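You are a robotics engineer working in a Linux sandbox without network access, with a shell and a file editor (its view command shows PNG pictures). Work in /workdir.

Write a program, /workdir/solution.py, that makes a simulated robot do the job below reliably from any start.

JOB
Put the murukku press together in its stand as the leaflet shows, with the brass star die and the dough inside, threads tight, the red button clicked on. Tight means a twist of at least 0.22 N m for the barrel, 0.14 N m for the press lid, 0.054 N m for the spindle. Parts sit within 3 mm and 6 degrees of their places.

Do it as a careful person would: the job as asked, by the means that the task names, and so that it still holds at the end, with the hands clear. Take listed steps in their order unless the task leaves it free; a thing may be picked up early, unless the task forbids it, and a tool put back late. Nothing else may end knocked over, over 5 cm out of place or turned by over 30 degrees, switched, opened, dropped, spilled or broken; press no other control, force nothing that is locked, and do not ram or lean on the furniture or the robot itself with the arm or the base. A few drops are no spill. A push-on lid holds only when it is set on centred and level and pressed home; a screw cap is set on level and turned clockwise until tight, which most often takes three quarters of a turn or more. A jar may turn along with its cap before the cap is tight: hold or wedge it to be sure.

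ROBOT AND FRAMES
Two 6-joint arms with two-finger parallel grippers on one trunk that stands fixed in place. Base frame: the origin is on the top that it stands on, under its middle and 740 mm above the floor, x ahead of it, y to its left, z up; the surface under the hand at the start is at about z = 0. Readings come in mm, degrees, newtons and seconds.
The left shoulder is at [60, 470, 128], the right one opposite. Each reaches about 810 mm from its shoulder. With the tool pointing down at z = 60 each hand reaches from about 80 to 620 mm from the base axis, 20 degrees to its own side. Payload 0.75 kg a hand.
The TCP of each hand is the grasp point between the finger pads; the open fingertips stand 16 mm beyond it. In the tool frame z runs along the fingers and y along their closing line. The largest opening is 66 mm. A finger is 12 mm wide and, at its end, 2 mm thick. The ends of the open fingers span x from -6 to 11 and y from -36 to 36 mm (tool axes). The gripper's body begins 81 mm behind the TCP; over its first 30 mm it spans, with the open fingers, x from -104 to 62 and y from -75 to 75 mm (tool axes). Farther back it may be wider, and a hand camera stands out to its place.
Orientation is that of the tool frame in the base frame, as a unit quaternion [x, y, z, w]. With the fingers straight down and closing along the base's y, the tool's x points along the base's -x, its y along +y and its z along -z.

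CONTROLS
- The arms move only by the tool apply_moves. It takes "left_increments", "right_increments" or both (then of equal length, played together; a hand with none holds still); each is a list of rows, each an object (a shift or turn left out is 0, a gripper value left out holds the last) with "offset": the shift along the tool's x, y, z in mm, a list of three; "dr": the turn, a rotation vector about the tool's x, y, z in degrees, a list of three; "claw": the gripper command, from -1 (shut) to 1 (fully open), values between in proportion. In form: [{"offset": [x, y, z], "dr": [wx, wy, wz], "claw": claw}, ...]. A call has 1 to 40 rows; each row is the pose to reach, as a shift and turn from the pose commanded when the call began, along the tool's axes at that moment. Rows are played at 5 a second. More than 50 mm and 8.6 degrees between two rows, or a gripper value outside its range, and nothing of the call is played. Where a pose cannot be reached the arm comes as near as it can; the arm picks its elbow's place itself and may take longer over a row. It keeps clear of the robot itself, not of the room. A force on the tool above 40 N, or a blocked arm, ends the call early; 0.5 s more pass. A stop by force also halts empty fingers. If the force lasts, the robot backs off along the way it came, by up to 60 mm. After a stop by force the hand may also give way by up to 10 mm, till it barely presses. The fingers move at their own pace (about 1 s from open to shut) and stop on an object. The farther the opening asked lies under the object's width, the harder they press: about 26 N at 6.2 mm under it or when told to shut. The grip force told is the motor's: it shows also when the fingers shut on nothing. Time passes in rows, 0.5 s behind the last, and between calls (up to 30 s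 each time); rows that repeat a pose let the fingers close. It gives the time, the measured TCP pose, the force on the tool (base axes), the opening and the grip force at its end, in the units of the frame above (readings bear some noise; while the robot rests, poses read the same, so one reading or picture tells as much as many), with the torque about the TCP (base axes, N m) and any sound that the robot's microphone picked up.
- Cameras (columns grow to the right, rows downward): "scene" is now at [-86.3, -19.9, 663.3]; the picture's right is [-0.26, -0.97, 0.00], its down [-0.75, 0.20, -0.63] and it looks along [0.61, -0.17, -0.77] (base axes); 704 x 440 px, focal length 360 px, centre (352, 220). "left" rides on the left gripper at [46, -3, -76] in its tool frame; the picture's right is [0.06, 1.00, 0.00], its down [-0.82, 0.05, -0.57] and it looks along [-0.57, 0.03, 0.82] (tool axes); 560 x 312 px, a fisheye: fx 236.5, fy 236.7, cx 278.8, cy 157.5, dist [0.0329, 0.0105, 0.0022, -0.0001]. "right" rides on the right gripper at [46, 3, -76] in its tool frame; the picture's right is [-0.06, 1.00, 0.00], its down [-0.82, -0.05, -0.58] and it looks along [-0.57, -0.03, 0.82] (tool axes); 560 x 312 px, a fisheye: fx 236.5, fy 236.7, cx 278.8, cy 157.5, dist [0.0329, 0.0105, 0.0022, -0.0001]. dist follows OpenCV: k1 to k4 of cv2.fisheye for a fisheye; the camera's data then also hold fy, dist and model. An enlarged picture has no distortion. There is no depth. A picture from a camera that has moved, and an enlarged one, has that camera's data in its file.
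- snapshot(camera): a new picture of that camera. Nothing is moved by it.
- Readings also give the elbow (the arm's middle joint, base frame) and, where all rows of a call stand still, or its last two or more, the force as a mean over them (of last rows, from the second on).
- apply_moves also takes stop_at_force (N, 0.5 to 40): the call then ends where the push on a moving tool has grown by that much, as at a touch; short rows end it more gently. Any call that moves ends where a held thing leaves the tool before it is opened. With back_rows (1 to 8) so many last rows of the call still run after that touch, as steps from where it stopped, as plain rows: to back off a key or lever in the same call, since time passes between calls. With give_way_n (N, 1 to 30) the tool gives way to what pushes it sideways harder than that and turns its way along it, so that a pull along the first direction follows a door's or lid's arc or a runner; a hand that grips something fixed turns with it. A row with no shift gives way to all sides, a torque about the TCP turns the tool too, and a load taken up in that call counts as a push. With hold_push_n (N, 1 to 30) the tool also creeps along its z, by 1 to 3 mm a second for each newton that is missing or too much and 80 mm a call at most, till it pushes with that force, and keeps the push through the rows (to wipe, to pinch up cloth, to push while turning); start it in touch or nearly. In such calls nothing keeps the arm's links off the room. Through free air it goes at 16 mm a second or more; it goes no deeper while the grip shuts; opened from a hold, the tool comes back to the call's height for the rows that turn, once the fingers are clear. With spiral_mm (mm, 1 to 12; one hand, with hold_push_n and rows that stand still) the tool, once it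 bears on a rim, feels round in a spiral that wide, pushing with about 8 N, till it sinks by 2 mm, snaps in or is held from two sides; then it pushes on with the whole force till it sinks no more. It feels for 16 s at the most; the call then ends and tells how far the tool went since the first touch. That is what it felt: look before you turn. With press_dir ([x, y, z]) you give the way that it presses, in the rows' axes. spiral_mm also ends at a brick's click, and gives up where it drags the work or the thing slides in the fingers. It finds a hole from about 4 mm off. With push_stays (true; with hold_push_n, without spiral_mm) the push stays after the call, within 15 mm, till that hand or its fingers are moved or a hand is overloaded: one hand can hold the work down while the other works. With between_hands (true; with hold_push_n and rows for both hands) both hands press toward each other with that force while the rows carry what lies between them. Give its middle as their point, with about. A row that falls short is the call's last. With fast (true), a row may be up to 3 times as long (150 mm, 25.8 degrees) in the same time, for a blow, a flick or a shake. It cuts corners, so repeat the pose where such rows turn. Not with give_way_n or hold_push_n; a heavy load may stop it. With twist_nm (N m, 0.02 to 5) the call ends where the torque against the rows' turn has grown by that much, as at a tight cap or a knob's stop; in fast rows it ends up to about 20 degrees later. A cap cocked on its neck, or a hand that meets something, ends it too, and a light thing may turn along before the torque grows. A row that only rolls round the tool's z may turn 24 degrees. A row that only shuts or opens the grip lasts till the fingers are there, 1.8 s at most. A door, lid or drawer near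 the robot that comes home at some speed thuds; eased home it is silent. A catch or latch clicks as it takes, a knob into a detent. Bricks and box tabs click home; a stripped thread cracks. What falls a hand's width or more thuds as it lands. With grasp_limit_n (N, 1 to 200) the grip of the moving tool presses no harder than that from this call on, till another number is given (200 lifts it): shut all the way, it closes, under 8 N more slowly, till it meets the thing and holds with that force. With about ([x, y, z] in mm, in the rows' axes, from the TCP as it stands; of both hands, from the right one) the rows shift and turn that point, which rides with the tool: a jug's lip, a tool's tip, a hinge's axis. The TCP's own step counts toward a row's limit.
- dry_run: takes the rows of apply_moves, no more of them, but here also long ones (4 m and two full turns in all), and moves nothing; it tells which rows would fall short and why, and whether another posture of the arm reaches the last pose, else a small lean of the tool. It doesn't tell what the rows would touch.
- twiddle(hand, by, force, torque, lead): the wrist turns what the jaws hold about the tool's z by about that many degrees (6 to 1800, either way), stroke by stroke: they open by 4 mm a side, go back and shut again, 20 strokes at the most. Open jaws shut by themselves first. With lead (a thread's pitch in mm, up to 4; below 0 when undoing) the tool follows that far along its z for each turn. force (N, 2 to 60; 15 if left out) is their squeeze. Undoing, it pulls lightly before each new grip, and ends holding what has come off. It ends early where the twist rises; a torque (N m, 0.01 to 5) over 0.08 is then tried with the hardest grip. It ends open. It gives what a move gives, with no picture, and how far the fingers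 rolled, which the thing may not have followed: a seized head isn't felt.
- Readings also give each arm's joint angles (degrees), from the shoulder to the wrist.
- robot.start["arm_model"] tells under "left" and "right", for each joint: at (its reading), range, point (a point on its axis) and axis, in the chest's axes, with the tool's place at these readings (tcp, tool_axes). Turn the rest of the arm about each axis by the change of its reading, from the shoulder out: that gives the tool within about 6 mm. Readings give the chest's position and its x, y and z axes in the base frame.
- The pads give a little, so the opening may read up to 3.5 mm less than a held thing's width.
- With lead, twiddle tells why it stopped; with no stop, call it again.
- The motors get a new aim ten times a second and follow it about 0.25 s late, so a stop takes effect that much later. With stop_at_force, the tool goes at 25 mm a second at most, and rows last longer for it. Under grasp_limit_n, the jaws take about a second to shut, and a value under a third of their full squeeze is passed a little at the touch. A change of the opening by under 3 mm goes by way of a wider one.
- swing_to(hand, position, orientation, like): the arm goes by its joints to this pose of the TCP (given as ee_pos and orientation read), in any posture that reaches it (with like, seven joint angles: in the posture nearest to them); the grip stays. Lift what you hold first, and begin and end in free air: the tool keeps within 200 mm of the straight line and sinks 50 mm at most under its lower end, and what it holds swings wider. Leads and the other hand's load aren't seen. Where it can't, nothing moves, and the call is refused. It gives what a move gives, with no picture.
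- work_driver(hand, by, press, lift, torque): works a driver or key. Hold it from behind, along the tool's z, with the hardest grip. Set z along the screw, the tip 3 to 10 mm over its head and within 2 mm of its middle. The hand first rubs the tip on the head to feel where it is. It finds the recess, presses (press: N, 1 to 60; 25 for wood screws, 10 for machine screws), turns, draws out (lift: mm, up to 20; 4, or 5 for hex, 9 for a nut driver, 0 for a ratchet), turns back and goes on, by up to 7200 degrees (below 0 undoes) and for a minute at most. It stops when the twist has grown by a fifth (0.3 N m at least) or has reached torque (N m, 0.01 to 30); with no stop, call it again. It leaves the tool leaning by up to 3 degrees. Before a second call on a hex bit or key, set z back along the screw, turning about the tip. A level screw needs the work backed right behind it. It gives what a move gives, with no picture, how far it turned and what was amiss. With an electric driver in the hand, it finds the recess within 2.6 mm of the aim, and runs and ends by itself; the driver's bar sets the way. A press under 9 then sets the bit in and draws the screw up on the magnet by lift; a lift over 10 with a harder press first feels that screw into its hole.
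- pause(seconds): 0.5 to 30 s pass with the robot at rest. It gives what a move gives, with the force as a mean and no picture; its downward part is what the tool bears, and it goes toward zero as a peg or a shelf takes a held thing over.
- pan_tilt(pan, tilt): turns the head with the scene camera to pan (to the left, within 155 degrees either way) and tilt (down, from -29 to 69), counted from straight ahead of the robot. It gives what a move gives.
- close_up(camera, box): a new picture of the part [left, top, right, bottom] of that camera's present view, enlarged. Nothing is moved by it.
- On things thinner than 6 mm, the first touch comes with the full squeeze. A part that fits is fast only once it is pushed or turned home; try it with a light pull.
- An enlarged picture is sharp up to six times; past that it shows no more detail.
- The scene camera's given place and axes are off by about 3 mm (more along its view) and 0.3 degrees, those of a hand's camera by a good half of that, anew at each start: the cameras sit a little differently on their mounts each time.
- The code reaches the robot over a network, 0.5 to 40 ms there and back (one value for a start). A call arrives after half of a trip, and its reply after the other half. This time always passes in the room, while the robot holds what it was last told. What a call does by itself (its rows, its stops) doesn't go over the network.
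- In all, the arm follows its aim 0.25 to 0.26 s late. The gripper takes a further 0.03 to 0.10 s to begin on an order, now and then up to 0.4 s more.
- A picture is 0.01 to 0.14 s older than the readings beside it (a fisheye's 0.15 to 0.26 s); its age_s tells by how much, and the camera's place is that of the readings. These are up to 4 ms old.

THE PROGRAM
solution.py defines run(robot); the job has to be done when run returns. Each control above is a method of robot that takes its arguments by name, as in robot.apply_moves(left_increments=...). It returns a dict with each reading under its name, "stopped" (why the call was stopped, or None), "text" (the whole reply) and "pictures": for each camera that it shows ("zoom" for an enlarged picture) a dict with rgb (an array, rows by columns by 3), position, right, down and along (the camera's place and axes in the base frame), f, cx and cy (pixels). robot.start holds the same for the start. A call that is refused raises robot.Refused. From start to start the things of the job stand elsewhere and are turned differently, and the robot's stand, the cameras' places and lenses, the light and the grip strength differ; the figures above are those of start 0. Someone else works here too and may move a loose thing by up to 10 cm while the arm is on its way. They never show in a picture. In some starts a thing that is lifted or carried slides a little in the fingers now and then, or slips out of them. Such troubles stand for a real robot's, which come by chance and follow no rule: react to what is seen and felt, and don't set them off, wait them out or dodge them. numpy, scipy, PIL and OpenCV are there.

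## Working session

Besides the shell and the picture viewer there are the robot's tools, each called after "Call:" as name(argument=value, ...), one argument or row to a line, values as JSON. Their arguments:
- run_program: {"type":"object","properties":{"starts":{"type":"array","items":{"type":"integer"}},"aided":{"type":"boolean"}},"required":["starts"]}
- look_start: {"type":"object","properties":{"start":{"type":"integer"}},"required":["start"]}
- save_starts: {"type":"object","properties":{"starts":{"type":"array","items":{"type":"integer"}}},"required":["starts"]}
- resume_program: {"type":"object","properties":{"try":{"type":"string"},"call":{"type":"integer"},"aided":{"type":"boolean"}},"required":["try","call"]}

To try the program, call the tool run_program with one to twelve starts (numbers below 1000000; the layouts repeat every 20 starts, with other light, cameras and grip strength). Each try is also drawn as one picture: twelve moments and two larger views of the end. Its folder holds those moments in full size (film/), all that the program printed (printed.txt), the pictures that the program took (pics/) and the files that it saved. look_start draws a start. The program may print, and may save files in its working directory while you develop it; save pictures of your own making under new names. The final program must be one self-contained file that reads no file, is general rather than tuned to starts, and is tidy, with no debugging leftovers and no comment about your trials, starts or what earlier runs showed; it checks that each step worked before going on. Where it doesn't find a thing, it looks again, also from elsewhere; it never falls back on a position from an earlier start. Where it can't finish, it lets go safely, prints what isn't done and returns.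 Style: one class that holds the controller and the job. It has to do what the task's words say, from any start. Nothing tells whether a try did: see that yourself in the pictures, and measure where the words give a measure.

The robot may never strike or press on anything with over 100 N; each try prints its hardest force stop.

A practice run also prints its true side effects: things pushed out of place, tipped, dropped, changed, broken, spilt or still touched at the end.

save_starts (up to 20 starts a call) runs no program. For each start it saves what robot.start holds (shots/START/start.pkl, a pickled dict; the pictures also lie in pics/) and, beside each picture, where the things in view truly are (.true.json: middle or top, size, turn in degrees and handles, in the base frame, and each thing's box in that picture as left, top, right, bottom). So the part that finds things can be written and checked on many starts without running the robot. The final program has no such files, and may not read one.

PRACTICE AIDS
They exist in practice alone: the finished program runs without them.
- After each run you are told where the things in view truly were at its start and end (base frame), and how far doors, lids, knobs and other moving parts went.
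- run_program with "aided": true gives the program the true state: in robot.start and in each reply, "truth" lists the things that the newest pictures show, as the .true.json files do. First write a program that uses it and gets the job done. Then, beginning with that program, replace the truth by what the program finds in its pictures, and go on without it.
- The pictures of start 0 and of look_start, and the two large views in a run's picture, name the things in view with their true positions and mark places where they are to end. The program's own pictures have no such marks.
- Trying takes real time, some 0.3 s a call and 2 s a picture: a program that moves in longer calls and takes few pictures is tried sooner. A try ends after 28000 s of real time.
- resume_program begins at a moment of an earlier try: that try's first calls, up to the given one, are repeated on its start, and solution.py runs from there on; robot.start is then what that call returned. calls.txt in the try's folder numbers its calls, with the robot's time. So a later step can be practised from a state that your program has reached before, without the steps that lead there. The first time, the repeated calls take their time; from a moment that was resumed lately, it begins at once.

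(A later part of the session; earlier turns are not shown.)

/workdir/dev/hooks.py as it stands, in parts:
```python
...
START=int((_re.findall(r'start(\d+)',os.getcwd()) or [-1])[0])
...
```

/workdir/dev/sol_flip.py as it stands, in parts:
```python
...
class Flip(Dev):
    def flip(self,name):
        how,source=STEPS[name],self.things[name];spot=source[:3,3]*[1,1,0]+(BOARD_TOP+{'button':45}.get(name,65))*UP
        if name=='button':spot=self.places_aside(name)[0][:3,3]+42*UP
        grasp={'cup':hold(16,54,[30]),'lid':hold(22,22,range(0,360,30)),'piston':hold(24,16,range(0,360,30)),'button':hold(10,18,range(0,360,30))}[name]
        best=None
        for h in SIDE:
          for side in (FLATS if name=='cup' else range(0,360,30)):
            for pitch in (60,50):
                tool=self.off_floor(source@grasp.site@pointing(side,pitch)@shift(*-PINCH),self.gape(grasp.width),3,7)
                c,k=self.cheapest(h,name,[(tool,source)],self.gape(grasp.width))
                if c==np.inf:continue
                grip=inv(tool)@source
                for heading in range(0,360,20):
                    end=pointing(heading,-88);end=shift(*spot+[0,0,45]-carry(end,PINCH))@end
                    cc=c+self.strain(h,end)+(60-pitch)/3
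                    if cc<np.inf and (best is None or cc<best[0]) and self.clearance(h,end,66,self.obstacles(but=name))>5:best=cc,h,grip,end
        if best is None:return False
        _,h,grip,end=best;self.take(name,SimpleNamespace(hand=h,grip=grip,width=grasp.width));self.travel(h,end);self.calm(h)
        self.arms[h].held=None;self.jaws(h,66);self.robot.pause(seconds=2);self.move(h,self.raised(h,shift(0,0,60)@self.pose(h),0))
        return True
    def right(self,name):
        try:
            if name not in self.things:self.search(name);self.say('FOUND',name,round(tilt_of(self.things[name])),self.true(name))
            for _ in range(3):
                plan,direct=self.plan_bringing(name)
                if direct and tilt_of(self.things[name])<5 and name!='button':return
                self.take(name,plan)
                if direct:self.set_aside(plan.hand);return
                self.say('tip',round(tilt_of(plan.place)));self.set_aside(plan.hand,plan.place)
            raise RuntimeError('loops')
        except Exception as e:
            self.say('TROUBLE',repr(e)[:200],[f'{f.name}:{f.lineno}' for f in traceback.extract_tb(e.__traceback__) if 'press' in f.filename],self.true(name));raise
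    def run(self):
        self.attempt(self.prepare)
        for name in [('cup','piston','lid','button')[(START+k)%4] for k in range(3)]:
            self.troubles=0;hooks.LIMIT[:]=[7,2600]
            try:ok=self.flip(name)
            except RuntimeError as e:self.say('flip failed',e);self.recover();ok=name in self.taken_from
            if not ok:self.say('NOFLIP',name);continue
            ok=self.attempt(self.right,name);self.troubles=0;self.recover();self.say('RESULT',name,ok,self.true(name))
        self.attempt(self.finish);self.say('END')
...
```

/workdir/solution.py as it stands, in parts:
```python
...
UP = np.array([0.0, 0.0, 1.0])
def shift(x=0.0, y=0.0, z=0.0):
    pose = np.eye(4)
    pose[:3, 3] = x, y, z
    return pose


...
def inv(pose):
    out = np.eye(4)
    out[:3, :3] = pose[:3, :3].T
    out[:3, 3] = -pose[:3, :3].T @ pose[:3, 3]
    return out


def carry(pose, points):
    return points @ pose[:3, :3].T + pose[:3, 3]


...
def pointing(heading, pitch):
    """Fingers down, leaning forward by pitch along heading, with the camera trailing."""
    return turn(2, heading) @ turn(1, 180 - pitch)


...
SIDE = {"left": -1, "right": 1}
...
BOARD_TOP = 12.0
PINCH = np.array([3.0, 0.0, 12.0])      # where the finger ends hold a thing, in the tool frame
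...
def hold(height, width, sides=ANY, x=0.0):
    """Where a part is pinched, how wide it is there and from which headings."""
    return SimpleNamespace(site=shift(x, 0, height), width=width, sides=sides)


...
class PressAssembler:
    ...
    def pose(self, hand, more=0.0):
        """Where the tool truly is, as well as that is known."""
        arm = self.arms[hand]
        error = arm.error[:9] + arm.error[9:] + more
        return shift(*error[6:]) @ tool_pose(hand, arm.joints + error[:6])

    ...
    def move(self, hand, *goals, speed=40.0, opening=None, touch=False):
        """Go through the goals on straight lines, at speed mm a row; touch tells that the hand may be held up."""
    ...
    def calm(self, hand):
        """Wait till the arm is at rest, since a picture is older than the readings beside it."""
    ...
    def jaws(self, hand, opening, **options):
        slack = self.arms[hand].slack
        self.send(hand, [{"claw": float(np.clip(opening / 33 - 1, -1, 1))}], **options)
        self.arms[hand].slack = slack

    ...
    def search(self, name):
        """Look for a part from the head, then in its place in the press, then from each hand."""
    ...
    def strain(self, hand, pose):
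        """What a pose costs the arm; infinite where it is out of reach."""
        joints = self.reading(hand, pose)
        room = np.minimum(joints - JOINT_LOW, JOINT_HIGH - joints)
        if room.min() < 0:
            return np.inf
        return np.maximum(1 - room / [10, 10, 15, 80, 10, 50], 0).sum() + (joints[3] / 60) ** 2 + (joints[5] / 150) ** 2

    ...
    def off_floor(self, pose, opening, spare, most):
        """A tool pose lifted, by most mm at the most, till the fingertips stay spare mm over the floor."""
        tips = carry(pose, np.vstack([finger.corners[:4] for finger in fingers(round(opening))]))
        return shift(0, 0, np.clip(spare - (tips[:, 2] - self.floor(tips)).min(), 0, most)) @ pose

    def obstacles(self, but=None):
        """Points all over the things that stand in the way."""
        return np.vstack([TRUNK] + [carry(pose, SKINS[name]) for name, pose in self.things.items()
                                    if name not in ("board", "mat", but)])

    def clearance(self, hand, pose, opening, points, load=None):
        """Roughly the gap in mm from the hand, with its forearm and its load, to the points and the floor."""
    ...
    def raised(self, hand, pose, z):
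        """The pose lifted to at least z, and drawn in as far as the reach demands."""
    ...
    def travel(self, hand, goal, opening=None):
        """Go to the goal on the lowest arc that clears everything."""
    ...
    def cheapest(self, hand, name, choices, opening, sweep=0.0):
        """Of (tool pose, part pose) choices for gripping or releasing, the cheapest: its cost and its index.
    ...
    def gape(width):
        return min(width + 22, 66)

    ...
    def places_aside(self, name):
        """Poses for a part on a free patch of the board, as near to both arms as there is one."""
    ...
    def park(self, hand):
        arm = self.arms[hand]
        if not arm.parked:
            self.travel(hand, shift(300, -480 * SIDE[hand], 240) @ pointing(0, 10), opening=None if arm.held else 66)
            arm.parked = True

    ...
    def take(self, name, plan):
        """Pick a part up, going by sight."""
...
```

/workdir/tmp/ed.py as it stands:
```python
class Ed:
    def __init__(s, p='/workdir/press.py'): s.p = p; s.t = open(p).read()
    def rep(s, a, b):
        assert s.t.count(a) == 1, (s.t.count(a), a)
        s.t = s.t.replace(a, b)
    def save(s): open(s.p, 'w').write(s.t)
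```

Call:
run_program(
  starts=[404,405,406,407,408,409],
  aided=true,
)

```text
start 404: the program ran to its end; ended at 231 s after 159 calls; force stops 0; side effects: none; picture: runs/031_start404/film.png
truly, at the start (base frame, mm): die cup middle [268.0, 230.0, 24.0], turned 168.0 degrees; star die middle [425.0, 330.0, 26.0], turned -90.0 degrees; dough roll middle [286.0, 142.0, 42.0], turned -142.0 degrees; piston middle [267.0, -92.0, 30.0], turned 33.0 degrees; press crank middle [364.0, -78.0, 36.0], turned -96.0 degrees; barrel middle [265.0, 388.0, 60.0], turned -144.0 degrees; press lid middle [385.0, -357.0, 26.0], turned 101.0 degrees; spindle middle [415.0, -170.0, 59.0], turned -90.0 degrees; end button middle [464.0, -194.0, 20.0], turned 175.0 degrees; iron stand middle [395.0, 80.0, 26.0], turned -90.0 degrees; press board middle [460.0, 80.0, 19.0], turned -90.0 degrees; ribbon die middle [425.0, 250.0, 26.0], turned -90.0 degrees; leaflet middle [628.0, 280.0, 145.0], turned -90.0 degrees; sev die middle [425.0, 410.0, 26.0], turned -90.0 degrees
truly, at the end (base frame, mm): die cup middle [231.0, 37.0, 24.0], turned 169.0 degrees; star die middle [425.0, 330.0, 26.0], turned -90.0 degrees; dough roll middle [286.0, 142.0, 42.0], turned -142.0 degrees; piston middle [254.0, -191.0, 28.0], turned 23.0 degrees; press crank middle [364.0, -78.0, 36.0], turned -96.0 degrees; barrel middle [265.0, 388.0, 60.0], turned -144.0 degrees; press lid middle [357.0, -315.0, 26.0], turned -113.0 degrees; spindle middle [415.0, -170.0, 59.0], turned -90.0 degrees; end button middle [464.0, -194.0, 20.0], turned 175.0 degrees; sev die middle [425.0, 410.0, 26.0], turned -90.0 degrees; ribbon die middle [425.0, 250.0, 26.0], turned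 -90.0 degrees; leaflet middle [628.0, 280.0, 145.0], turned -90.0 degrees

start 405: the program ran to its end; ended at 62 s after 44 calls; force stops 0; side effects: none; picture: runs/031_start405/film.png
truly, at the start (base frame, mm): die cup middle [204.0, 14.0, 24.0], turned -179.0 degrees; star die middle [425.0, 330.0, 26.0], turned -90.0 degrees; dough roll middle [222.0, -140.0, 42.0], turned 58.0 degrees; piston middle [472.0, -348.0, 28.0], turned 84.0 degrees; press crank middle [513.0, -133.0, 36.0], turned 71.0 degrees; barrel middle [321.0, 400.0, 60.0], turned 14.0 degrees; press lid middle [525.0, 11.0, 26.0], turned -50.0 degrees; spindle middle [415.0, -170.0, 59.0], turned -90.0 degrees; end button middle [294.0, 14.0, 20.0], turned 63.0 degrees; iron stand middle [395.0, 80.0, 26.0], turned -90.0 degrees; press board middle [460.0, 80.0, 19.0], turned -90.0 degrees; ribbon die middle [425.0, 250.0, 26.0], turned -90.0 degrees; leaflet middle [628.0, 280.0, 145.0], turned -90.0 degrees; sev die middle [425.0, 410.0, 26.0], turned -90.0 degrees
truly, at the end (base frame, mm): die cup middle [204.0, 14.0, 24.0], turned -179.0 degrees; star die middle [425.0, 330.0, 26.0], turned -90.0 degrees; dough roll middle [222.0, -140.0, 42.0], turned 58.0 degrees; piston middle [459.0, -296.0, 28.0], turned -114.0 degrees; press crank middle [513.0, -133.0, 36.0], turned 71.0 degrees; barrel middle [321.0, 400.0, 60.0], turned 14.0 degrees; press lid middle [525.0, 11.0, 26.0], turned -50.0 degrees; spindle middle [415.0, -170.0, 59.0], turned -90.0 degrees; end button middle [294.0, 14.0, 20.0], turned 63.0 degrees; sev die middle [425.0, 410.0, 26.0], turned -90.0 degrees; ribbon die middle [425.0, 250.0, 26.0], turned -90.0 degrees; leaflet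 middle [628.0, 280.0, 145.0], turned -90.0 degrees

start 406: the program ran to its end; ended at 55 s after 27 calls; force stops 0; side effects: none; picture: runs/031_start406/film.png
truly, at the start (base frame, mm): die cup middle [344.0, 296.0, 24.0], turned -146.0 degrees; star die middle [425.0, 280.0, 26.0], turned -90.0 degrees; dough roll middle [478.0, -129.0, 42.0], turned -131.0 degrees; piston middle [199.0, 23.0, 28.0], turned -176.0 degrees; press crank middle [292.0, -191.0, 36.0], turned -19.0 degrees; barrel middle [227.0, 124.0, 60.0], turned -178.0 degrees; press lid middle [226.0, -49.0, 26.0], turned 159.0 degrees; spindle middle [415.0, -220.0, 59.0], turned -90.0 degrees; end button middle [209.0, -143.0, 20.0], turned -14.0 degrees; iron stand middle [395.0, 30.0, 26.0], turned -90.0 degrees; ribbon die middle [425.0, 200.0, 26.0], turned -90.0 degrees; press board middle [460.0, 30.0, 19.0], turned -90.0 degrees; leaflet middle [628.0, 230.0, 145.0], turned -90.0 degrees; sev die middle [425.0, 360.0, 26.0], turned -90.0 degrees
truly, at the end (base frame, mm): die cup middle [344.0, 296.0, 24.0], turned -146.0 degrees; star die middle [425.0, 280.0, 26.0], turned -90.0 degrees; dough roll middle [478.0, -129.0, 42.0], turned -131.0 degrees; piston middle [199.0, 23.0, 28.0], turned -176.0 degrees; press crank middle [292.0, -191.0, 36.0], turned -19.0 degrees; barrel middle [227.0, 124.0, 60.0], turned -178.0 degrees; press lid middle [293.0, -28.0, 26.0], turned 161.0 degrees; spindle middle [415.0, -220.0, 59.0], turned -90.0 degrees; end button middle [209.0, -143.0, 20.0], turned -14.0 degrees; sev die middle [425.0, 360.0, 26.0], turned -90.0 degrees; ribbon die middle [425.0, 200.0, 26.0], turned -90.0 degrees; leaflet middle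 [628.0, 230.0, 145.0], turned -90.0 degrees

start 407: the program ran to its end; ended at 224 s after 144 calls; force stops 0; side effects: none; picture: runs/031_start407/film.png
truly, at the start (base frame, mm): die cup middle [219.0, 33.0, 24.0], turned 70.0 degrees; star die middle [425.0, 330.0, 26.0], turned -90.0 degrees; dough roll middle [197.0, 195.0, 42.0], turned 176.0 degrees; piston middle [247.0, -248.0, 28.0], turned -35.0 degrees; press crank middle [403.0, -219.0, 36.0], turned 177.0 degrees; barrel middle [339.0, 303.0, 60.0], turned -103.0 degrees; press lid middle [204.0, -116.0, 26.0], turned -129.0 degrees; spindle middle [415.0, -170.0, 59.0], turned -90.0 degrees; end button middle [301.0, -29.0, 22.0], turned 35.0 degrees; iron stand middle [395.0, 80.0, 26.0], turned -90.0 degrees; ribbon die middle [425.0, 250.0, 26.0], turned -90.0 degrees; press board middle [460.0, 80.0, 19.0], turned -90.0 degrees; leaflet middle [628.0, 280.0, 145.0], turned -90.0 degrees; sev die middle [425.0, 410.0, 26.0], turned -90.0 degrees
truly, at the end (base frame, mm): die cup middle [234.0, 40.0, 24.0], turned 40.0 degrees; star die middle [425.0, 330.0, 26.0], turned -90.0 degrees; dough roll middle [197.0, 195.0, 42.0], turned 176.0 degrees; piston middle [284.0, -279.0, 28.0], turned 165.0 degrees; press crank middle [403.0, -219.0, 36.0], turned 177.0 degrees; barrel middle [339.0, 303.0, 60.0], turned -103.0 degrees; press lid middle [204.0, -116.0, 26.0], turned -129.0 degrees; spindle middle [415.0, -170.0, 59.0], turned -90.0 degrees; end button middle [301.0, -29.0, 22.0], turned 35.0 degrees; sev die middle [425.0, 410.0, 26.0], turned -90.0 degrees; ribbon die middle [425.0, 250.0, 26.0], turned -90.0 degrees; leaflet middle [628.0, 280.0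, 145.0], turned -90.0 degrees

start 408: the program ran to its end; ended at 277 s after 188 calls; force stops 0; side effects: none; picture: runs/031_start408/film.png
truly, at the start (base frame, mm): die cup middle [205.0, 208.0, 24.0], turned 135.0 degrees; star die middle [425.0, 280.0, 26.0], turned -90.0 degrees; dough roll middle [219.0, -198.0, 42.0], turned 53.0 degrees; piston middle [272.0, -322.0, 28.0], turned -147.0 degrees; press crank middle [539.0, -94.0, 36.0], turned 104.0 degrees; barrel middle [331.0, 273.0, 60.0], turned -81.0 degrees; press lid middle [440.0, -388.0, 26.0], turned -39.0 degrees; spindle middle [415.0, -220.0, 59.0], turned -90.0 degrees; end button middle [365.0, -133.0, 20.0], turned -58.0 degrees; iron stand middle [395.0, 30.0, 26.0], turned -90.0 degrees; press board middle [460.0, 30.0, 19.0], turned -90.0 degrees; ribbon die middle [425.0, 200.0, 26.0], turned -90.0 degrees; leaflet middle [628.0, 230.0, 145.0], turned -90.0 degrees; sev die middle [425.0, 360.0, 26.0], turned -90.0 degrees
truly, at the end (base frame, mm): die cup middle [235.0, 10.0, 24.0], turned 80.0 degrees; star die middle [425.0, 280.0, 26.0], turned -90.0 degrees; dough roll middle [219.0, -198.0, 42.0], turned 53.0 degrees; piston middle [243.0, -278.0, 28.0], turned -112.0 degrees; press crank middle [539.0, -94.0, 36.0], turned 104.0 degrees; barrel middle [331.0, 273.0, 60.0], turned -81.0 degrees; press lid middle [420.0, -331.0, 26.0], turned 106.0 degrees; spindle middle [415.0, -220.0, 59.0], turned -90.0 degrees; end button middle [365.0, -133.0, 20.0], turned -58.0 degrees; sev die middle [425.0, 360.0, 26.0], turned -90.0 degrees; ribbon die middle [425.0, 200.0, 26.0], turned -90.0 degrees; leaflet middle [628.0, 230.0, 145.0],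 turned -90.0 degrees

start 409: the program ran to its end; ended at 63 s after 43 calls; force stops 0; side effects: none; picture: runs/031_start409/film.png
truly, at the start (base frame, mm): die cup middle [244.0, 167.0, 24.0], turned 94.0 degrees; star die middle [425.0, 330.0, 26.0], turned -90.0 degrees; dough roll middle [507.0, -246.0, 42.0], turned -151.0 degrees; piston middle [359.0, -80.0, 28.0], turned 5.0 degrees; press crank middle [487.0, -58.0, 36.0], turned 89.0 degrees; barrel middle [303.0, 391.0, 60.0], turned 70.0 degrees; press lid middle [208.0, -194.0, 26.0], turned 81.0 degrees; spindle middle [415.0, -170.0, 59.0], turned -90.0 degrees; end button middle [240.0, 6.0, 20.0], turned -104.0 degrees; iron stand middle [395.0, 80.0, 26.0], turned -90.0 degrees; press board middle [460.0, 80.0, 19.0], turned -90.0 degrees; ribbon die middle [425.0, 250.0, 26.0], turned -90.0 degrees; leaflet middle [628.0, 280.0, 145.0], turned -90.0 degrees; sev die middle [425.0, 410.0, 26.0], turned -90.0 degrees
truly, at the end (base frame, mm): die cup middle [244.0, 167.0, 24.0], turned 94.0 degrees; star die middle [425.0, 330.0, 26.0], turned -90.0 degrees; dough roll middle [507.0, -246.0, 42.0], turned -151.0 degrees; piston middle [359.0, -80.0, 28.0], turned 5.0 degrees; press crank middle [487.0, -58.0, 36.0], turned 89.0 degrees; barrel middle [303.0, 391.0, 60.0], turned 70.0 degrees; press lid middle [246.0, -232.0, 26.0], turned 90.0 degrees; spindle middle [415.0, -170.0, 59.0], turned -90.0 degrees; end button middle [240.0, 6.0, 20.0], turned -104.0 degrees; sev die middle [425.0, 410.0, 26.0], turned -90.0 degrees; ribbon die middle [425.0, 250.0, 26.0], turned -90.0 degrees; leaflet middle [628.0, 280.0, 145.0], turned -90.0 degrees
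```

```bash
cd /workdir && cp dev/press_v10.py solution.py; sync; for d in runs/031_*; do echo "== $d"; grep -E "FOUND|PLAN|tip|TROUBLE|RESULT|NOFLIP|flip failed|took" $d/log.txt | cut -c1-250; done
```

```text
== runs/031_start404
c28 t38 v6 took F[-1.4, 0.4, -5.4] Mz-0.02 w53.6 [271.8 232.2 44.8] tilt 0.1,-0.5 yaw 48  cup:T[269.0, 230.0] z[44.0, 68.0] y168 t0
c42 t61 v7 FOUND cup 178 T[255.0, 230.0] z[12.0, 36.0] y50 t180
c42 t61 v7 PLAN cup RELAY 30.93 left [  48.   49.   66.   48.  102. -128.] pitch 135
c54 t83 v10 took F[-0.2, 0.7, -7.2] Mz-0.01 w53.8 [257.5 232.4 71.4] tilt 0.2,0.3 yaw -63  cup:T[255.0, 232.0] z[47.0, 71.0] y50 t180
c54 t83 v10 tip 75
c74 t108 v13 TROUBLE RuntimeError('the cup is not where it was') ['set_aside:1501', 'look:1101'] T[230.0, 55.0] z[12.0, 66.0] y167 t90
c86 t122 v14 FOUND cup 90 T[230.0, 55.0] z[12.0, 66.0] y167 t90
c86 t122 v14 PLAN cup RELAY 9.45 left [  52.   37.   82.   38.   79. -122.] pitch 40
c105 t150 v18 took F[0.0, 1.6, -7.1] Mz-0.1 w53.7 [246.1 55.9 71.8] tilt -57.1,-4.1 yaw -56  cup:T[231.0, 55.0] z[44.0, 100.0] y89 t90
c105 t150 v18 tip 0
c121 t172 v21 PLAN cup direct 3.80 left [ 48.  29.  79.   2.  62. -12.] pitch 10
c123 t175 v21 RESULT cup True T[231.0, 37.0] z[12.0, 36.0] y169 t0
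c129 t190 v22 flip failed the piston is not where it was
c131 t194 v22 NOFLIP piston
c144 t210 v25 took F[-1.4, -0.8, -5.8] Mz0.01 w21.4 [388.3 -362.7 45.3] tilt 0.1,0.5 yaw 0  lid:T[384.0, -358.0] z[44.0, 72.0] y101 t0
c159 t231 v26 FOUND lid 0 T[357.0, -315.0] z[12.0, 40.0] y-113 t0
c159 t231 v26 PLAN lid direct 5.63 right [58. 42. 40.  1. 68. -2.] pitch 30
c159 t231 v26 RESULT lid True T[357.0, -315.0] z[12.0, 40.0] y-113 t0
== runs/031_start405
c30 t42 v6 took F[-0.1, -0.4, -5.0] Mz0.01 w15.0 [474.9 -355.4 49.3] tilt 0.5,1.1 yaw 0  piston:T[471.0, -349.0] z[45.0, 77.0] y84 t0
c44 t62 v7 FOUND piston 0 T[459.0, -296.0] z[12.0, 44.0] y-114 t0
c44 t62 v7 PLAN piston direct 4.49 right [58. 41. 41.  1. 68. -2.] pitch 30
c44 t62 v7 RESULT piston True T[459.0, -296.0] z[12.0, 44.0] y-114 t0
c44 t62 v7 NOFLIP lid
c44 t62 v7 NOFLIP button
== runs/031_start406
c22 t40 v4 flip failed the lid is not where it was
c24 t44 v4 NOFLIP lid
c24 t44 v4 NOFLIP button
c24 t44 v4 NOFLIP cup
== runs/031_start407
c16 t22 v3 NOFLIP button
c28 t40 v6 took F[-0.4, 0.7, -6.0] Mz0.13 w53.8 [221.2 33.6 44.9] tilt -0.3,-0.6 yaw 10  cup:T[218.0, 34.0] z[44.0, 68.0] y70 t0
c43 t64 v7 FOUND cup 177 T[208.0, 40.0] z[12.0, 36.0] y129 t180
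c43 t64 v7 PLAN cup RELAY 31.51 left [  48.   50.   65.   49.  102. -128.] pitch 135
c56 t89 v10 took F[0.4, 0.2, -6.2] Mz-0.05 w54.1 [210.9 39.3 69.3] tilt 0.9,-0.2 yaw -151  cup:T[208.0, 41.0] z[46.0, 70.0] y129 t180
c56 t89 v10 tip 75
c73 t111 v13 TROUBLE RuntimeError('the cup is not where it was') ['set_aside:1501', 'look:1101'] T[228.0, 56.0] z[-1.0, 80.0] y93 t90
c85 t126 v14 FOUND cup 90 T[228.0, 56.0] z[-1.0, 80.0] y93 t90
c85 t126 v14 PLAN cup RELAY 9.71 left [  50.   45.   70.   42.   94. -128.] pitch 50
c98 t150 v17 took F[0.0, 0.4, -7.4] Mz-0.07 w53.7 [242.7 55.3 73.4] tilt -57.2,-3.2 yaw -57  cup:T[228.0, 57.0] z[32.0, 113.0] y93 t90
c98 t150 v17 tip 0
c114 t171 v20 PLAN cup direct 3.77 left [ 48.  29.  78.   2.  63. -12.] pitch 10
c116 t174 v20 RESULT cup True T[234.0, 40.0] z[12.0, 36.0] y40 t0
c130 t202 v23 took F[-1.3, -1.1, -5.8] Mz-0.06 w15.5 [249.9 -252.4 45.8] tilt 0.3,0.2 yaw 2  piston:T[246.0, -249.0] z[45.0, 77.0] y-35 t0
c144 t224 v24 FOUND piston 0 T[284.0, -279.0] z[12.0, 44.0] y165 t0
c144 t224 v24 PLAN piston direct 5.17 right [58. 42. 41.  1. 68. -2.] pitch 30
c144 t224 v24 RESULT piston True T[284.0, -279.0] z[12.0, 44.0] y165 t0
== runs/031_start408
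c32 t45 v6 took F[-0.9, 1.4, -6.7] Mz-0.1 w53.5 [205.8 205.5 46.8] tilt 0.7,0.2 yaw 14  cup:T[204.0, 207.0] z[46.0, 71.0] y134 t1
c46 t67 v7 FOUND cup 165 T[184.0, 198.0] z[-3.0, 45.0] y-137 t162
c46 t67 v7 PLAN cup RELAY 30.17 left [  48.   48.   68.   54.   94. -123.] pitch 135
c58 t89 v10 took F[0.7, 1.6, -7.0] Mz0.01 w53.4 [180.9 198.0 65.7] tilt 17.2,0.2 yaw -160  cup:T[183.0, 199.0] z[30.0, 78.0] y-137 t162
c58 t89 v10 tip 75
c75 t112 v13 TROUBLE RuntimeError('the cup is not where it was') ['set_aside:1501', 'look:1101'] T[238.0, -6.0] z[-1.0, 80.0] y112 t90
c87 t126 v14 FOUND cup 92 T[238.0, -6.0] z[-1.0, 80.0] y112 t90
c87 t126 v14 PLAN cup RELAY 9.04 right [  53.   53.   55.   44.   97. -121.] pitch 50
c93 t141 v15 TROUBLE RuntimeError('the cup is not where it was') ['take:1410'] T[238.0, -6.0] z[-1.0, 80.0] y112 t90
c95 t146 v15 PLAN cup direct 9.29 right [ 55.  30.  87.   8.  24. -11.] pitch 40
c114 t175 v19 took F[0.4, -0.8, -7.5] Mz-0.07 w53.9 [250.2 -5.6 75.1] tilt -53.2,-21.2 yaw -38  cup:T[238.0, -8.0] z[30.0, 111.0] y109 t90
c131 t197 v22 RESULT cup True T[235.0, 10.0] z[12.0, 36.0] y80 t0
c147 t216 v26 took F[-1.1, -0.5, -5.6] Mz0.03 w14.9 [271.4 -326.3 47.6] tilt -0.0,0.1 yaw 7  piston:T[270.0, -323.0] z[46.0, 79.0] y-148 t0
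c162 t239 v27 FOUND piston 0 T[243.0, -278.0] z[12.0, 44.0] y-112 t0
c162 t239 v27 PLAN piston direct 3.01 right [55. 39. 42.  2. 79. -4.] pitch 20
c162 t239 v27 RESULT piston True T[243.0, -278.0] z[12.0, 44.0] y-112 t0
c174 t257 v30 took F[-1.7, -0.7, -6.4] Mz0.01 w20.0 [443.4 -393.5 45.2] tilt 0.0,0.3 yaw -0  lid:T[439.0, -388.0] z[44.0, 73.0] y-39 t0
c188 t277 v31 FOUND lid 0 T[420.0, -331.0] z[12.0, 40.0] y106 t0
c188 t277 v31 PLAN lid direct 3.43 right [55. 39. 43.  2. 78. -4.] pitch 20
c188 t277 v31 RESULT lid True T[420.0, -331.0] z[12.0, 40.0] y106 t0
== runs/031_start409
c16 t21 v3 NOFLIP piston
c28 t38 v6 took F[-0.6, -2.0, -5.1] Mz0.03 w21.3 [208.3 -198.3 45.4] tilt -0.4,0.5 yaw -3  lid:T[209.0, -195.0] z[45.0, 74.0] y81 t0
c43 t62 v7 FOUND lid 0 T[246.0, -232.0] z[12.0, 40.0] y90 t0
c43 t62 v7 PLAN lid direct 5.38 right [58. 41. 42.  1. 67. -2.] pitch 30
c43 t62 v7 RESULT lid True T[246.0, -232.0] z[12.0, 40.0] y90 t0
c43 t62 v7 NOFLIP button
```

```bash
cd /workdir && python - <<'EOF'
import sys; sys.path.insert(0,'tmp')
from ed import Ed
e=Ed('/workdir/dev/sol_flip.py')
a=e.t.index("    def flip(self,name):"); b=e.t.index("    def right(self,name):")
e.t=e.t[:a]+'''    def flip(self,name):
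        if name not in self.things:self.search(name)
        source=self.things[name]
        spots=[source[:3,3]*[1,1,0]+BOARD_TOP*UP,self.places_aside(name)[0][:3,3]]
        grasp={'lid':hold(8,57),'button':hold(9,18)}[name]
        best=None;points=self.obstacles(but=name)
        for h in SIDE:
          ends=[]
          for spot in spots:
            for heading in range(0,360,15):
              for p,z in ((-70,55),(-80,70),(-88,85),(-88,110)):
                end=pointing(heading,p);end=shift(*spot+[0,0,z]-carry(end,PINCH))@end
                c=self.strain(h,end)
                if c<np.inf and self.clearance(h,end,66,points)>4:ends.append((c/3+(88+p)/4+z/30,end))
          if not ends:continue
          ce,end=min(ends,key=lambda o:o[0])
          for side in range(0,360,20):
            for pitch in (60,50,40):
                tool=self.off_floor(source@grasp.site@pointing(side,pitch)@shift(*-PINCH),self.gape(grasp.width),2.5,7)
                c,k=self.cheapest(h,name,[(tool,source)],self.gape(grasp.width))
                cc=c/3+ce+(60-pitch)/3
                if cc<np.inf and (best is None or cc<best[0]):best=cc,h,inv(tool)@source,end
        if best is None:return False
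        _,h,grip,end=best;self.take(name,SimpleNamespace(hand=h,grip=grip,width=grasp.width));self.travel(h,end);self.calm(h)
        self.arms[h].held=None;self.jaws(h,66);self.robot.pause(seconds=2);self.move(h,self.raised(h,shift(0,0,60)@self.pose(h),0));self.park(h)
        return True
'''+e.t[b:]
e.rep("[('cup','piston','lid','button')[(START+k)%4] for k in range(3)]","('lid','button','lid','button')")
e.save()
EOF
cp dev/sol_flip.py solution.py; sync
```

```text
(no output)
```

Call:
run_program(
  starts=[410,411,412,413,416,417,427,429],
  aided=true,
)

```text
start 410: the program ran to its end; ended at 388 s after 269 calls; force stops 0; side effects: none; picture: runs/032_start410/film.png
truly, at the start (base frame, mm): die cup middle [196.0, 163.0, 24.0], turned 74.0 degrees; star die middle [425.0, 330.0, 26.0], turned -90.0 degrees; dough roll middle [260.0, -21.0, 42.0], turned -158.0 degrees; piston middle [239.0, -249.0, 28.0], turned -88.0 degrees; press crank middle [467.0, -204.0, 36.0], turned 81.0 degrees; barrel middle [331.0, 340.0, 60.0], turned -56.0 degrees; press lid middle [293.0, -159.0, 26.0], turned -179.0 degrees; spindle middle [415.0, -170.0, 59.0], turned -90.0 degrees; end button middle [199.0, -136.0, 20.0], turned -123.0 degrees; iron stand middle [395.0, 80.0, 26.0], turned -90.0 degrees; press board middle [460.0, 80.0, 19.0], turned -90.0 degrees; ribbon die middle [425.0, 250.0, 26.0], turned -90.0 degrees; leaflet middle [628.0, 280.0, 145.0], turned -90.0 degrees; sev die middle [425.0, 410.0, 26.0], turned -90.0 degrees
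truly, at the end (base frame, mm): die cup middle [196.0, 163.0, 24.0], turned 74.0 degrees; star die middle [425.0, 330.0, 26.0], turned -90.0 degrees; dough roll middle [261.0, -20.0, 42.0], turned -159.0 degrees; piston middle [239.0, -249.0, 28.0], turned -88.0 degrees; press crank middle [467.0, -204.0, 36.0], turned 81.0 degrees; barrel middle [331.0, 340.0, 60.0], turned -56.0 degrees; press lid middle [281.0, 137.0, 26.0], turned -99.0 degrees; spindle middle [415.0, -170.0, 59.0], turned -90.0 degrees; end button middle [435.0, -59.0, 20.0], turned 153.0 degrees; sev die middle [425.0, 410.0, 26.0], turned -90.0 degrees; ribbon die middle [425.0, 250.0, 26.0], turned -90.0 degrees; leaflet middle [628.0, 280.0, 145.0], turned -90.0 degrees

start 411: the program ran to its end; ended at 21 s after 16 calls; force stops 0; side effects: none; picture: runs/032_start411/film.png
truly, at the start (base frame, mm): die cup middle [200.0, 291.0, 24.0], turned -22.0 degrees; star die middle [425.0, 330.0, 26.0], turned -90.0 degrees; dough roll middle [249.0, 92.0, 42.0], turned 148.0 degrees; piston middle [479.0, -331.0, 28.0], turned 155.0 degrees; press crank middle [283.0, -273.0, 36.0], turned 85.0 degrees; barrel middle [138.0, 240.0, 24.0], turned 88.0 degrees; press lid middle [298.0, -89.0, 28.0], turned 36.0 degrees; spindle middle [415.0, -170.0, 59.0], turned -90.0 degrees; end button middle [380.0, -21.0, 20.0], turned -152.0 degrees; iron stand middle [395.0, 80.0, 26.0], turned -90.0 degrees; ribbon die middle [425.0, 250.0, 26.0], turned -90.0 degrees; press board middle [460.0, 80.0, 19.0], turned -90.0 degrees; sev die middle [425.0, 410.0, 26.0], turned -90.0 degrees; leaflet middle [628.0, 280.0, 145.0], turned -90.0 degrees
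truly, at the end (base frame, mm): die cup middle [200.0, 291.0, 24.0], turned -22.0 degrees; star die middle [425.0, 330.0, 26.0], turned -90.0 degrees; dough roll middle [249.0, 92.0, 42.0], turned 148.0 degrees; piston middle [479.0, -331.0, 28.0], turned 155.0 degrees; press crank middle [283.0, -273.0, 36.0], turned 85.0 degrees; barrel middle [138.0, 240.0, 24.0], turned 88.0 degrees; press lid middle [298.0, -89.0, 28.0], turned 36.0 degrees; spindle middle [415.0, -170.0, 59.0], turned -90.0 degrees; end button middle [380.0, -21.0, 20.0], turned -152.0 degrees; sev die middle [425.0, 410.0, 26.0], turned -90.0 degrees; ribbon die middle [425.0, 250.0, 26.0], turned -90.0 degrees; leaflet middle [628.0, 280.0, 145.0], turned -90.0 degrees

start 412: the program ran to its end; ended at 19 s after 16 calls; force stops 0; side effects: none; picture: runs/032_start412/film.png
truly, at the start (base frame, mm): die cup middle [258.0, 55.0, 24.0], turned 41.0 degrees; star die middle [425.0, 330.0, 26.0], turned -90.0 degrees; dough roll middle [346.0, -98.0, 42.0], turned 95.0 degrees; piston middle [220.0, -211.0, 28.0], turned 76.0 degrees; press crank middle [205.0, -118.0, 36.0], turned 68.0 degrees; barrel middle [294.0, 313.0, 60.0], turned 69.0 degrees; press lid middle [482.0, -119.0, 26.0], turned -164.0 degrees; spindle middle [415.0, -170.0, 59.0], turned -90.0 degrees; end button middle [536.0, -236.0, 20.0], turned -33.0 degrees; iron stand middle [395.0, 80.0, 26.0], turned -90.0 degrees; press board middle [460.0, 80.0, 19.0], turned -90.0 degrees; ribbon die middle [425.0, 250.0, 26.0], turned -90.0 degrees; leaflet middle [628.0, 280.0, 145.0], turned -90.0 degrees; sev die middle [425.0, 410.0, 26.0], turned -90.0 degrees
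truly, at the end (base frame, mm): die cup middle [258.0, 55.0, 24.0], turned 41.0 degrees; star die middle [425.0, 330.0, 26.0], turned -90.0 degrees; dough roll middle [346.0, -98.0, 42.0], turned 95.0 degrees; piston middle [220.0, -211.0, 28.0], turned 76.0 degrees; press crank middle [205.0, -118.0, 36.0], turned 68.0 degrees; barrel middle [294.0, 313.0, 60.0], turned 69.0 degrees; press lid middle [482.0, -119.0, 26.0], turned -164.0 degrees; spindle middle [415.0, -170.0, 59.0], turned -90.0 degrees; end button middle [536.0, -236.0, 20.0], turned -33.0 degrees; sev die middle [425.0, 410.0, 26.0], turned -90.0 degrees; ribbon die middle [425.0, 250.0, 26.0], turned -90.0 degrees; leaflet middle [628.0, 280.0, 145.0], turned -90.0 degrees

start 413: the program ran to its end; ended at 294 s after 188 calls; force stops 0; side effects: none; picture: runs/032_start413/film.png
truly, at the start (base frame, mm): die cup middle [165.0, -134.0, 24.0], turned 77.0 degrees; star die middle [375.0, 280.0, 26.0], turned -90.0 degrees; dough roll middle [448.0, -276.0, 42.0], turned 8.0 degrees; piston middle [134.0, -236.0, 24.0], turned 7.0 degrees; press crank middle [262.0, -358.0, 36.0], turned -149.0 degrees; barrel middle [259.0, 228.0, 60.0], turned -117.0 degrees; press lid middle [151.0, 63.0, 26.0], turned 106.0 degrees; spindle middle [365.0, -220.0, 59.0], turned -90.0 degrees; end button middle [352.0, -308.0, 20.0], turned 99.0 degrees; sev die middle [375.0, 360.0, 26.0], turned -90.0 degrees; leaflet middle [578.0, 230.0, 145.0], turned -90.0 degrees; ribbon die middle [375.0, 200.0, 26.0], turned -90.0 degrees
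truly, at the end (base frame, mm): die cup middle [165.0, -134.0, 24.0], turned 77.0 degrees; star die middle [375.0, 280.0, 26.0], turned -90.0 degrees; dough roll middle [448.0, -276.0, 42.0], turned 8.0 degrees; piston middle [134.0, -236.0, 24.0], turned 7.0 degrees; press crank middle [262.0, -358.0, 36.0], turned -149.0 degrees; barrel middle [259.0, 228.0, 60.0], turned -117.0 degrees; press lid middle [207.0, -3.0, 26.0], turned 135.0 degrees; spindle middle [365.0, -220.0, 59.0], turned -90.0 degrees; end button middle [352.0, -308.0, 20.0], turned 99.0 degrees; sev die middle [375.0, 360.0, 26.0], turned -90.0 degrees; ribbon die middle [375.0, 200.0, 26.0], turned -90.0 degrees; leaflet middle [578.0, 230.0, 145.0], turned -90.0 degrees

start 416: the program ran to its end; ended at 329 s after 217 calls; force stops 0; side effects: none; picture: runs/032_start416/film.png
truly, at the start (base frame, mm): die cup middle [212.0, 379.0, 24.0], turned -91.0 degrees; star die middle [375.0, 280.0, 26.0], turned -90.0 degrees; dough roll middle [274.0, -389.0, 42.0], turned 28.0 degrees; piston middle [441.0, -292.0, 28.0], turned 86.0 degrees; press crank middle [360.0, -300.0, 36.0], turned -89.0 degrees; barrel middle [169.0, 159.0, 60.0], turned 30.0 degrees; press lid middle [149.0, 60.0, 26.0], turned -27.0 degrees; spindle middle [365.0, -220.0, 59.0], turned -90.0 degrees; end button middle [495.0, -110.0, 20.0], turned 27.0 degrees; iron stand middle [345.0, 30.0, 26.0], turned -90.0 degrees; press board middle [410.0, 30.0, 19.0], turned -90.0 degrees; ribbon die middle [375.0, 200.0, 26.0], turned -90.0 degrees; leaflet middle [578.0, 230.0, 145.0], turned -90.0 degrees; sev die middle [375.0, 360.0, 26.0], turned -90.0 degrees
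truly, at the end (base frame, mm): die cup middle [212.0, 379.0, 24.0], turned -91.0 degrees; star die middle [375.0, 280.0, 26.0], turned -90.0 degrees; dough roll middle [274.0, -389.0, 42.0], turned 28.0 degrees; piston middle [441.0, -292.0, 28.0], turned 86.0 degrees; press crank middle [360.0, -300.0, 36.0], turned -89.0 degrees; barrel middle [169.0, 159.0, 60.0], turned 29.0 degrees; press lid middle [184.0, -6.0, 26.0], turned -8.0 degrees; spindle middle [365.0, -220.0, 59.0], turned -90.0 degrees; end button middle [495.0, -110.0, 20.0], turned 27.0 degrees; sev die middle [375.0, 360.0, 26.0], turned -90.0 degrees; ribbon die middle [375.0, 200.0, 26.0], turned -90.0 degrees; leaflet middle [578.0, 230.0, 145.0], turned -90.0 degrees

start 417: the program ran to its end; ended at 253 s after 164 calls; force stops 0; side effects: none; picture: runs/032_start417/film.png
truly, at the start (base frame, mm): die cup middle [202.0, -59.0, 24.0], turned 104.0 degrees; star die middle [425.0, 330.0, 26.0], turned -90.0 degrees; dough roll middle [349.0, -97.0, 42.0], turned -143.0 degrees; piston middle [263.0, -134.0, 28.0], turned -130.0 degrees; press crank middle [449.0, -338.0, 36.0], turned -20.0 degrees; barrel middle [258.0, 150.0, 60.0], turned 33.0 degrees; press lid middle [500.0, -97.0, 26.0], turned 131.0 degrees; spindle middle [415.0, -170.0, 59.0], turned -90.0 degrees; end button middle [306.0, -295.0, 20.0], turned 104.0 degrees; iron stand middle [395.0, 80.0, 26.0], turned -90.0 degrees; press board middle [460.0, 80.0, 19.0], turned -90.0 degrees; ribbon die middle [425.0, 250.0, 26.0], turned -90.0 degrees; leaflet middle [628.0, 280.0, 145.0], turned -90.0 degrees; sev die middle [425.0, 410.0, 26.0], turned -90.0 degrees
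truly, at the end (base frame, mm): die cup middle [202.0, -59.0, 24.0], turned 104.0 degrees; star die middle [425.0, 330.0, 26.0], turned -90.0 degrees; dough roll middle [349.0, -97.0, 42.0], turned -143.0 degrees; piston middle [263.0, -134.0, 28.0], turned -130.0 degrees; press crank middle [449.0, -338.0, 36.0], turned -20.0 degrees; barrel middle [258.0, 150.0, 60.0], turned 33.0 degrees; press lid middle [237.0, 47.0, 26.0], turned 132.0 degrees; spindle middle [415.0, -170.0, 59.0], turned -90.0 degrees; end button middle [306.0, -295.0, 22.0], turned 123.0 degrees; sev die middle [425.0, 410.0, 26.0], turned -90.0 degrees; ribbon die middle [425.0, 250.0, 26.0], turned -90.0 degrees; leaflet middle [628.0, 280.0, 145.0], turned -90.0 degrees

start 427: the program ran to its end; ended at 401 s after 273 calls; force stops 0; side effects: none; picture: runs/032_start427/film.png
truly, at the start (base frame, mm): die cup middle [219.0, 33.0, 24.0], turned 70.0 degrees; star die middle [425.0, 330.0, 26.0], turned -90.0 degrees; dough roll middle [197.0, 195.0, 42.0], turned 176.0 degrees; piston middle [247.0, -248.0, 28.0], turned -35.0 degrees; press crank middle [403.0, -219.0, 36.0], turned 177.0 degrees; barrel middle [339.0, 303.0, 60.0], turned -103.0 degrees; press lid middle [204.0, -116.0, 26.0], turned -129.0 degrees; spindle middle [415.0, -170.0, 59.0], turned -90.0 degrees; end button middle [301.0, -29.0, 22.0], turned 35.0 degrees; iron stand middle [395.0, 80.0, 26.0], turned -90.0 degrees; ribbon die middle [425.0, 250.0, 26.0], turned -90.0 degrees; press board middle [460.0, 80.0, 19.0], turned -90.0 degrees; leaflet middle [628.0, 280.0, 145.0], turned -90.0 degrees; sev die middle [425.0, 410.0, 26.0], turned -90.0 degrees
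truly, at the end (base frame, mm): die cup middle [219.0, 33.0, 24.0], turned 70.0 degrees; star die middle [425.0, 330.0, 26.0], turned -90.0 degrees; dough roll middle [197.0, 195.0, 42.0], turned 176.0 degrees; piston middle [247.0, -248.0, 28.0], turned -35.0 degrees; press crank middle [403.0, -219.0, 36.0], turned 177.0 degrees; barrel middle [291.0, 275.0, 60.0], turned -100.0 degrees; press lid middle [419.0, -50.0, 26.0], turned 39.0 degrees; spindle middle [415.0, -170.0, 59.0], turned -90.0 degrees; end button middle [255.0, 119.0, 20.0], turned 114.0 degrees; sev die middle [425.0, 410.0, 26.0], turned -90.0 degrees; ribbon die middle [425.0, 250.0, 26.0], turned -90.0 degrees; leaflet middle [628.0, 280.0, 145.0], turned -90.0 degrees

start 429: the program ran to its end; ended at 560 s after 367 calls; force stops 0; side effects: none; picture: runs/032_start429/film.png
truly, at the start (base frame, mm): die cup middle [244.0, 167.0, 24.0], turned 94.0 degrees; star die middle [425.0, 330.0, 26.0], turned -90.0 degrees; dough roll middle [507.0, -246.0, 42.0], turned -151.0 degrees; piston middle [359.0, -80.0, 28.0], turned 5.0 degrees; press crank middle [487.0, -58.0, 36.0], turned 89.0 degrees; barrel middle [303.0, 391.0, 60.0], turned 70.0 degrees; press lid middle [208.0, -194.0, 26.0], turned 81.0 degrees; spindle middle [415.0, -170.0, 59.0], turned -90.0 degrees; end button middle [240.0, 6.0, 20.0], turned -104.0 degrees; iron stand middle [395.0, 80.0, 26.0], turned -90.0 degrees; ribbon die middle [425.0, 250.0, 26.0], turned -90.0 degrees; press board middle [460.0, 80.0, 19.0], turned -90.0 degrees; leaflet middle [628.0, 280.0, 145.0], turned -90.0 degrees; sev die middle [425.0, 410.0, 26.0], turned -90.0 degrees
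truly, at the end (base frame, mm): die cup middle [244.0, 167.0, 24.0], turned 94.0 degrees; star die middle [425.0, 330.0, 26.0], turned -90.0 degrees; dough roll middle [507.0, -246.0, 42.0], turned -151.0 degrees; piston middle [359.0, -80.0, 28.0], turned 5.0 degrees; press crank middle [487.0, -58.0, 36.0], turned 89.0 degrees; barrel middle [303.0, 391.0, 60.0], turned 70.0 degrees; press lid middle [232.0, -156.0, 26.0], turned 174.0 degrees; spindle middle [415.0, -170.0, 59.0], turned -90.0 degrees; end button middle [235.0, 40.0, 20.0], turned -97.0 degrees; sev die middle [425.0, 410.0, 26.0], turned -90.0 degrees; ribbon die middle [425.0, 250.0, 26.0], turned -90.0 degrees; leaflet middle [628.0, 280.0, 145.0], turned -90.0 degrees
```

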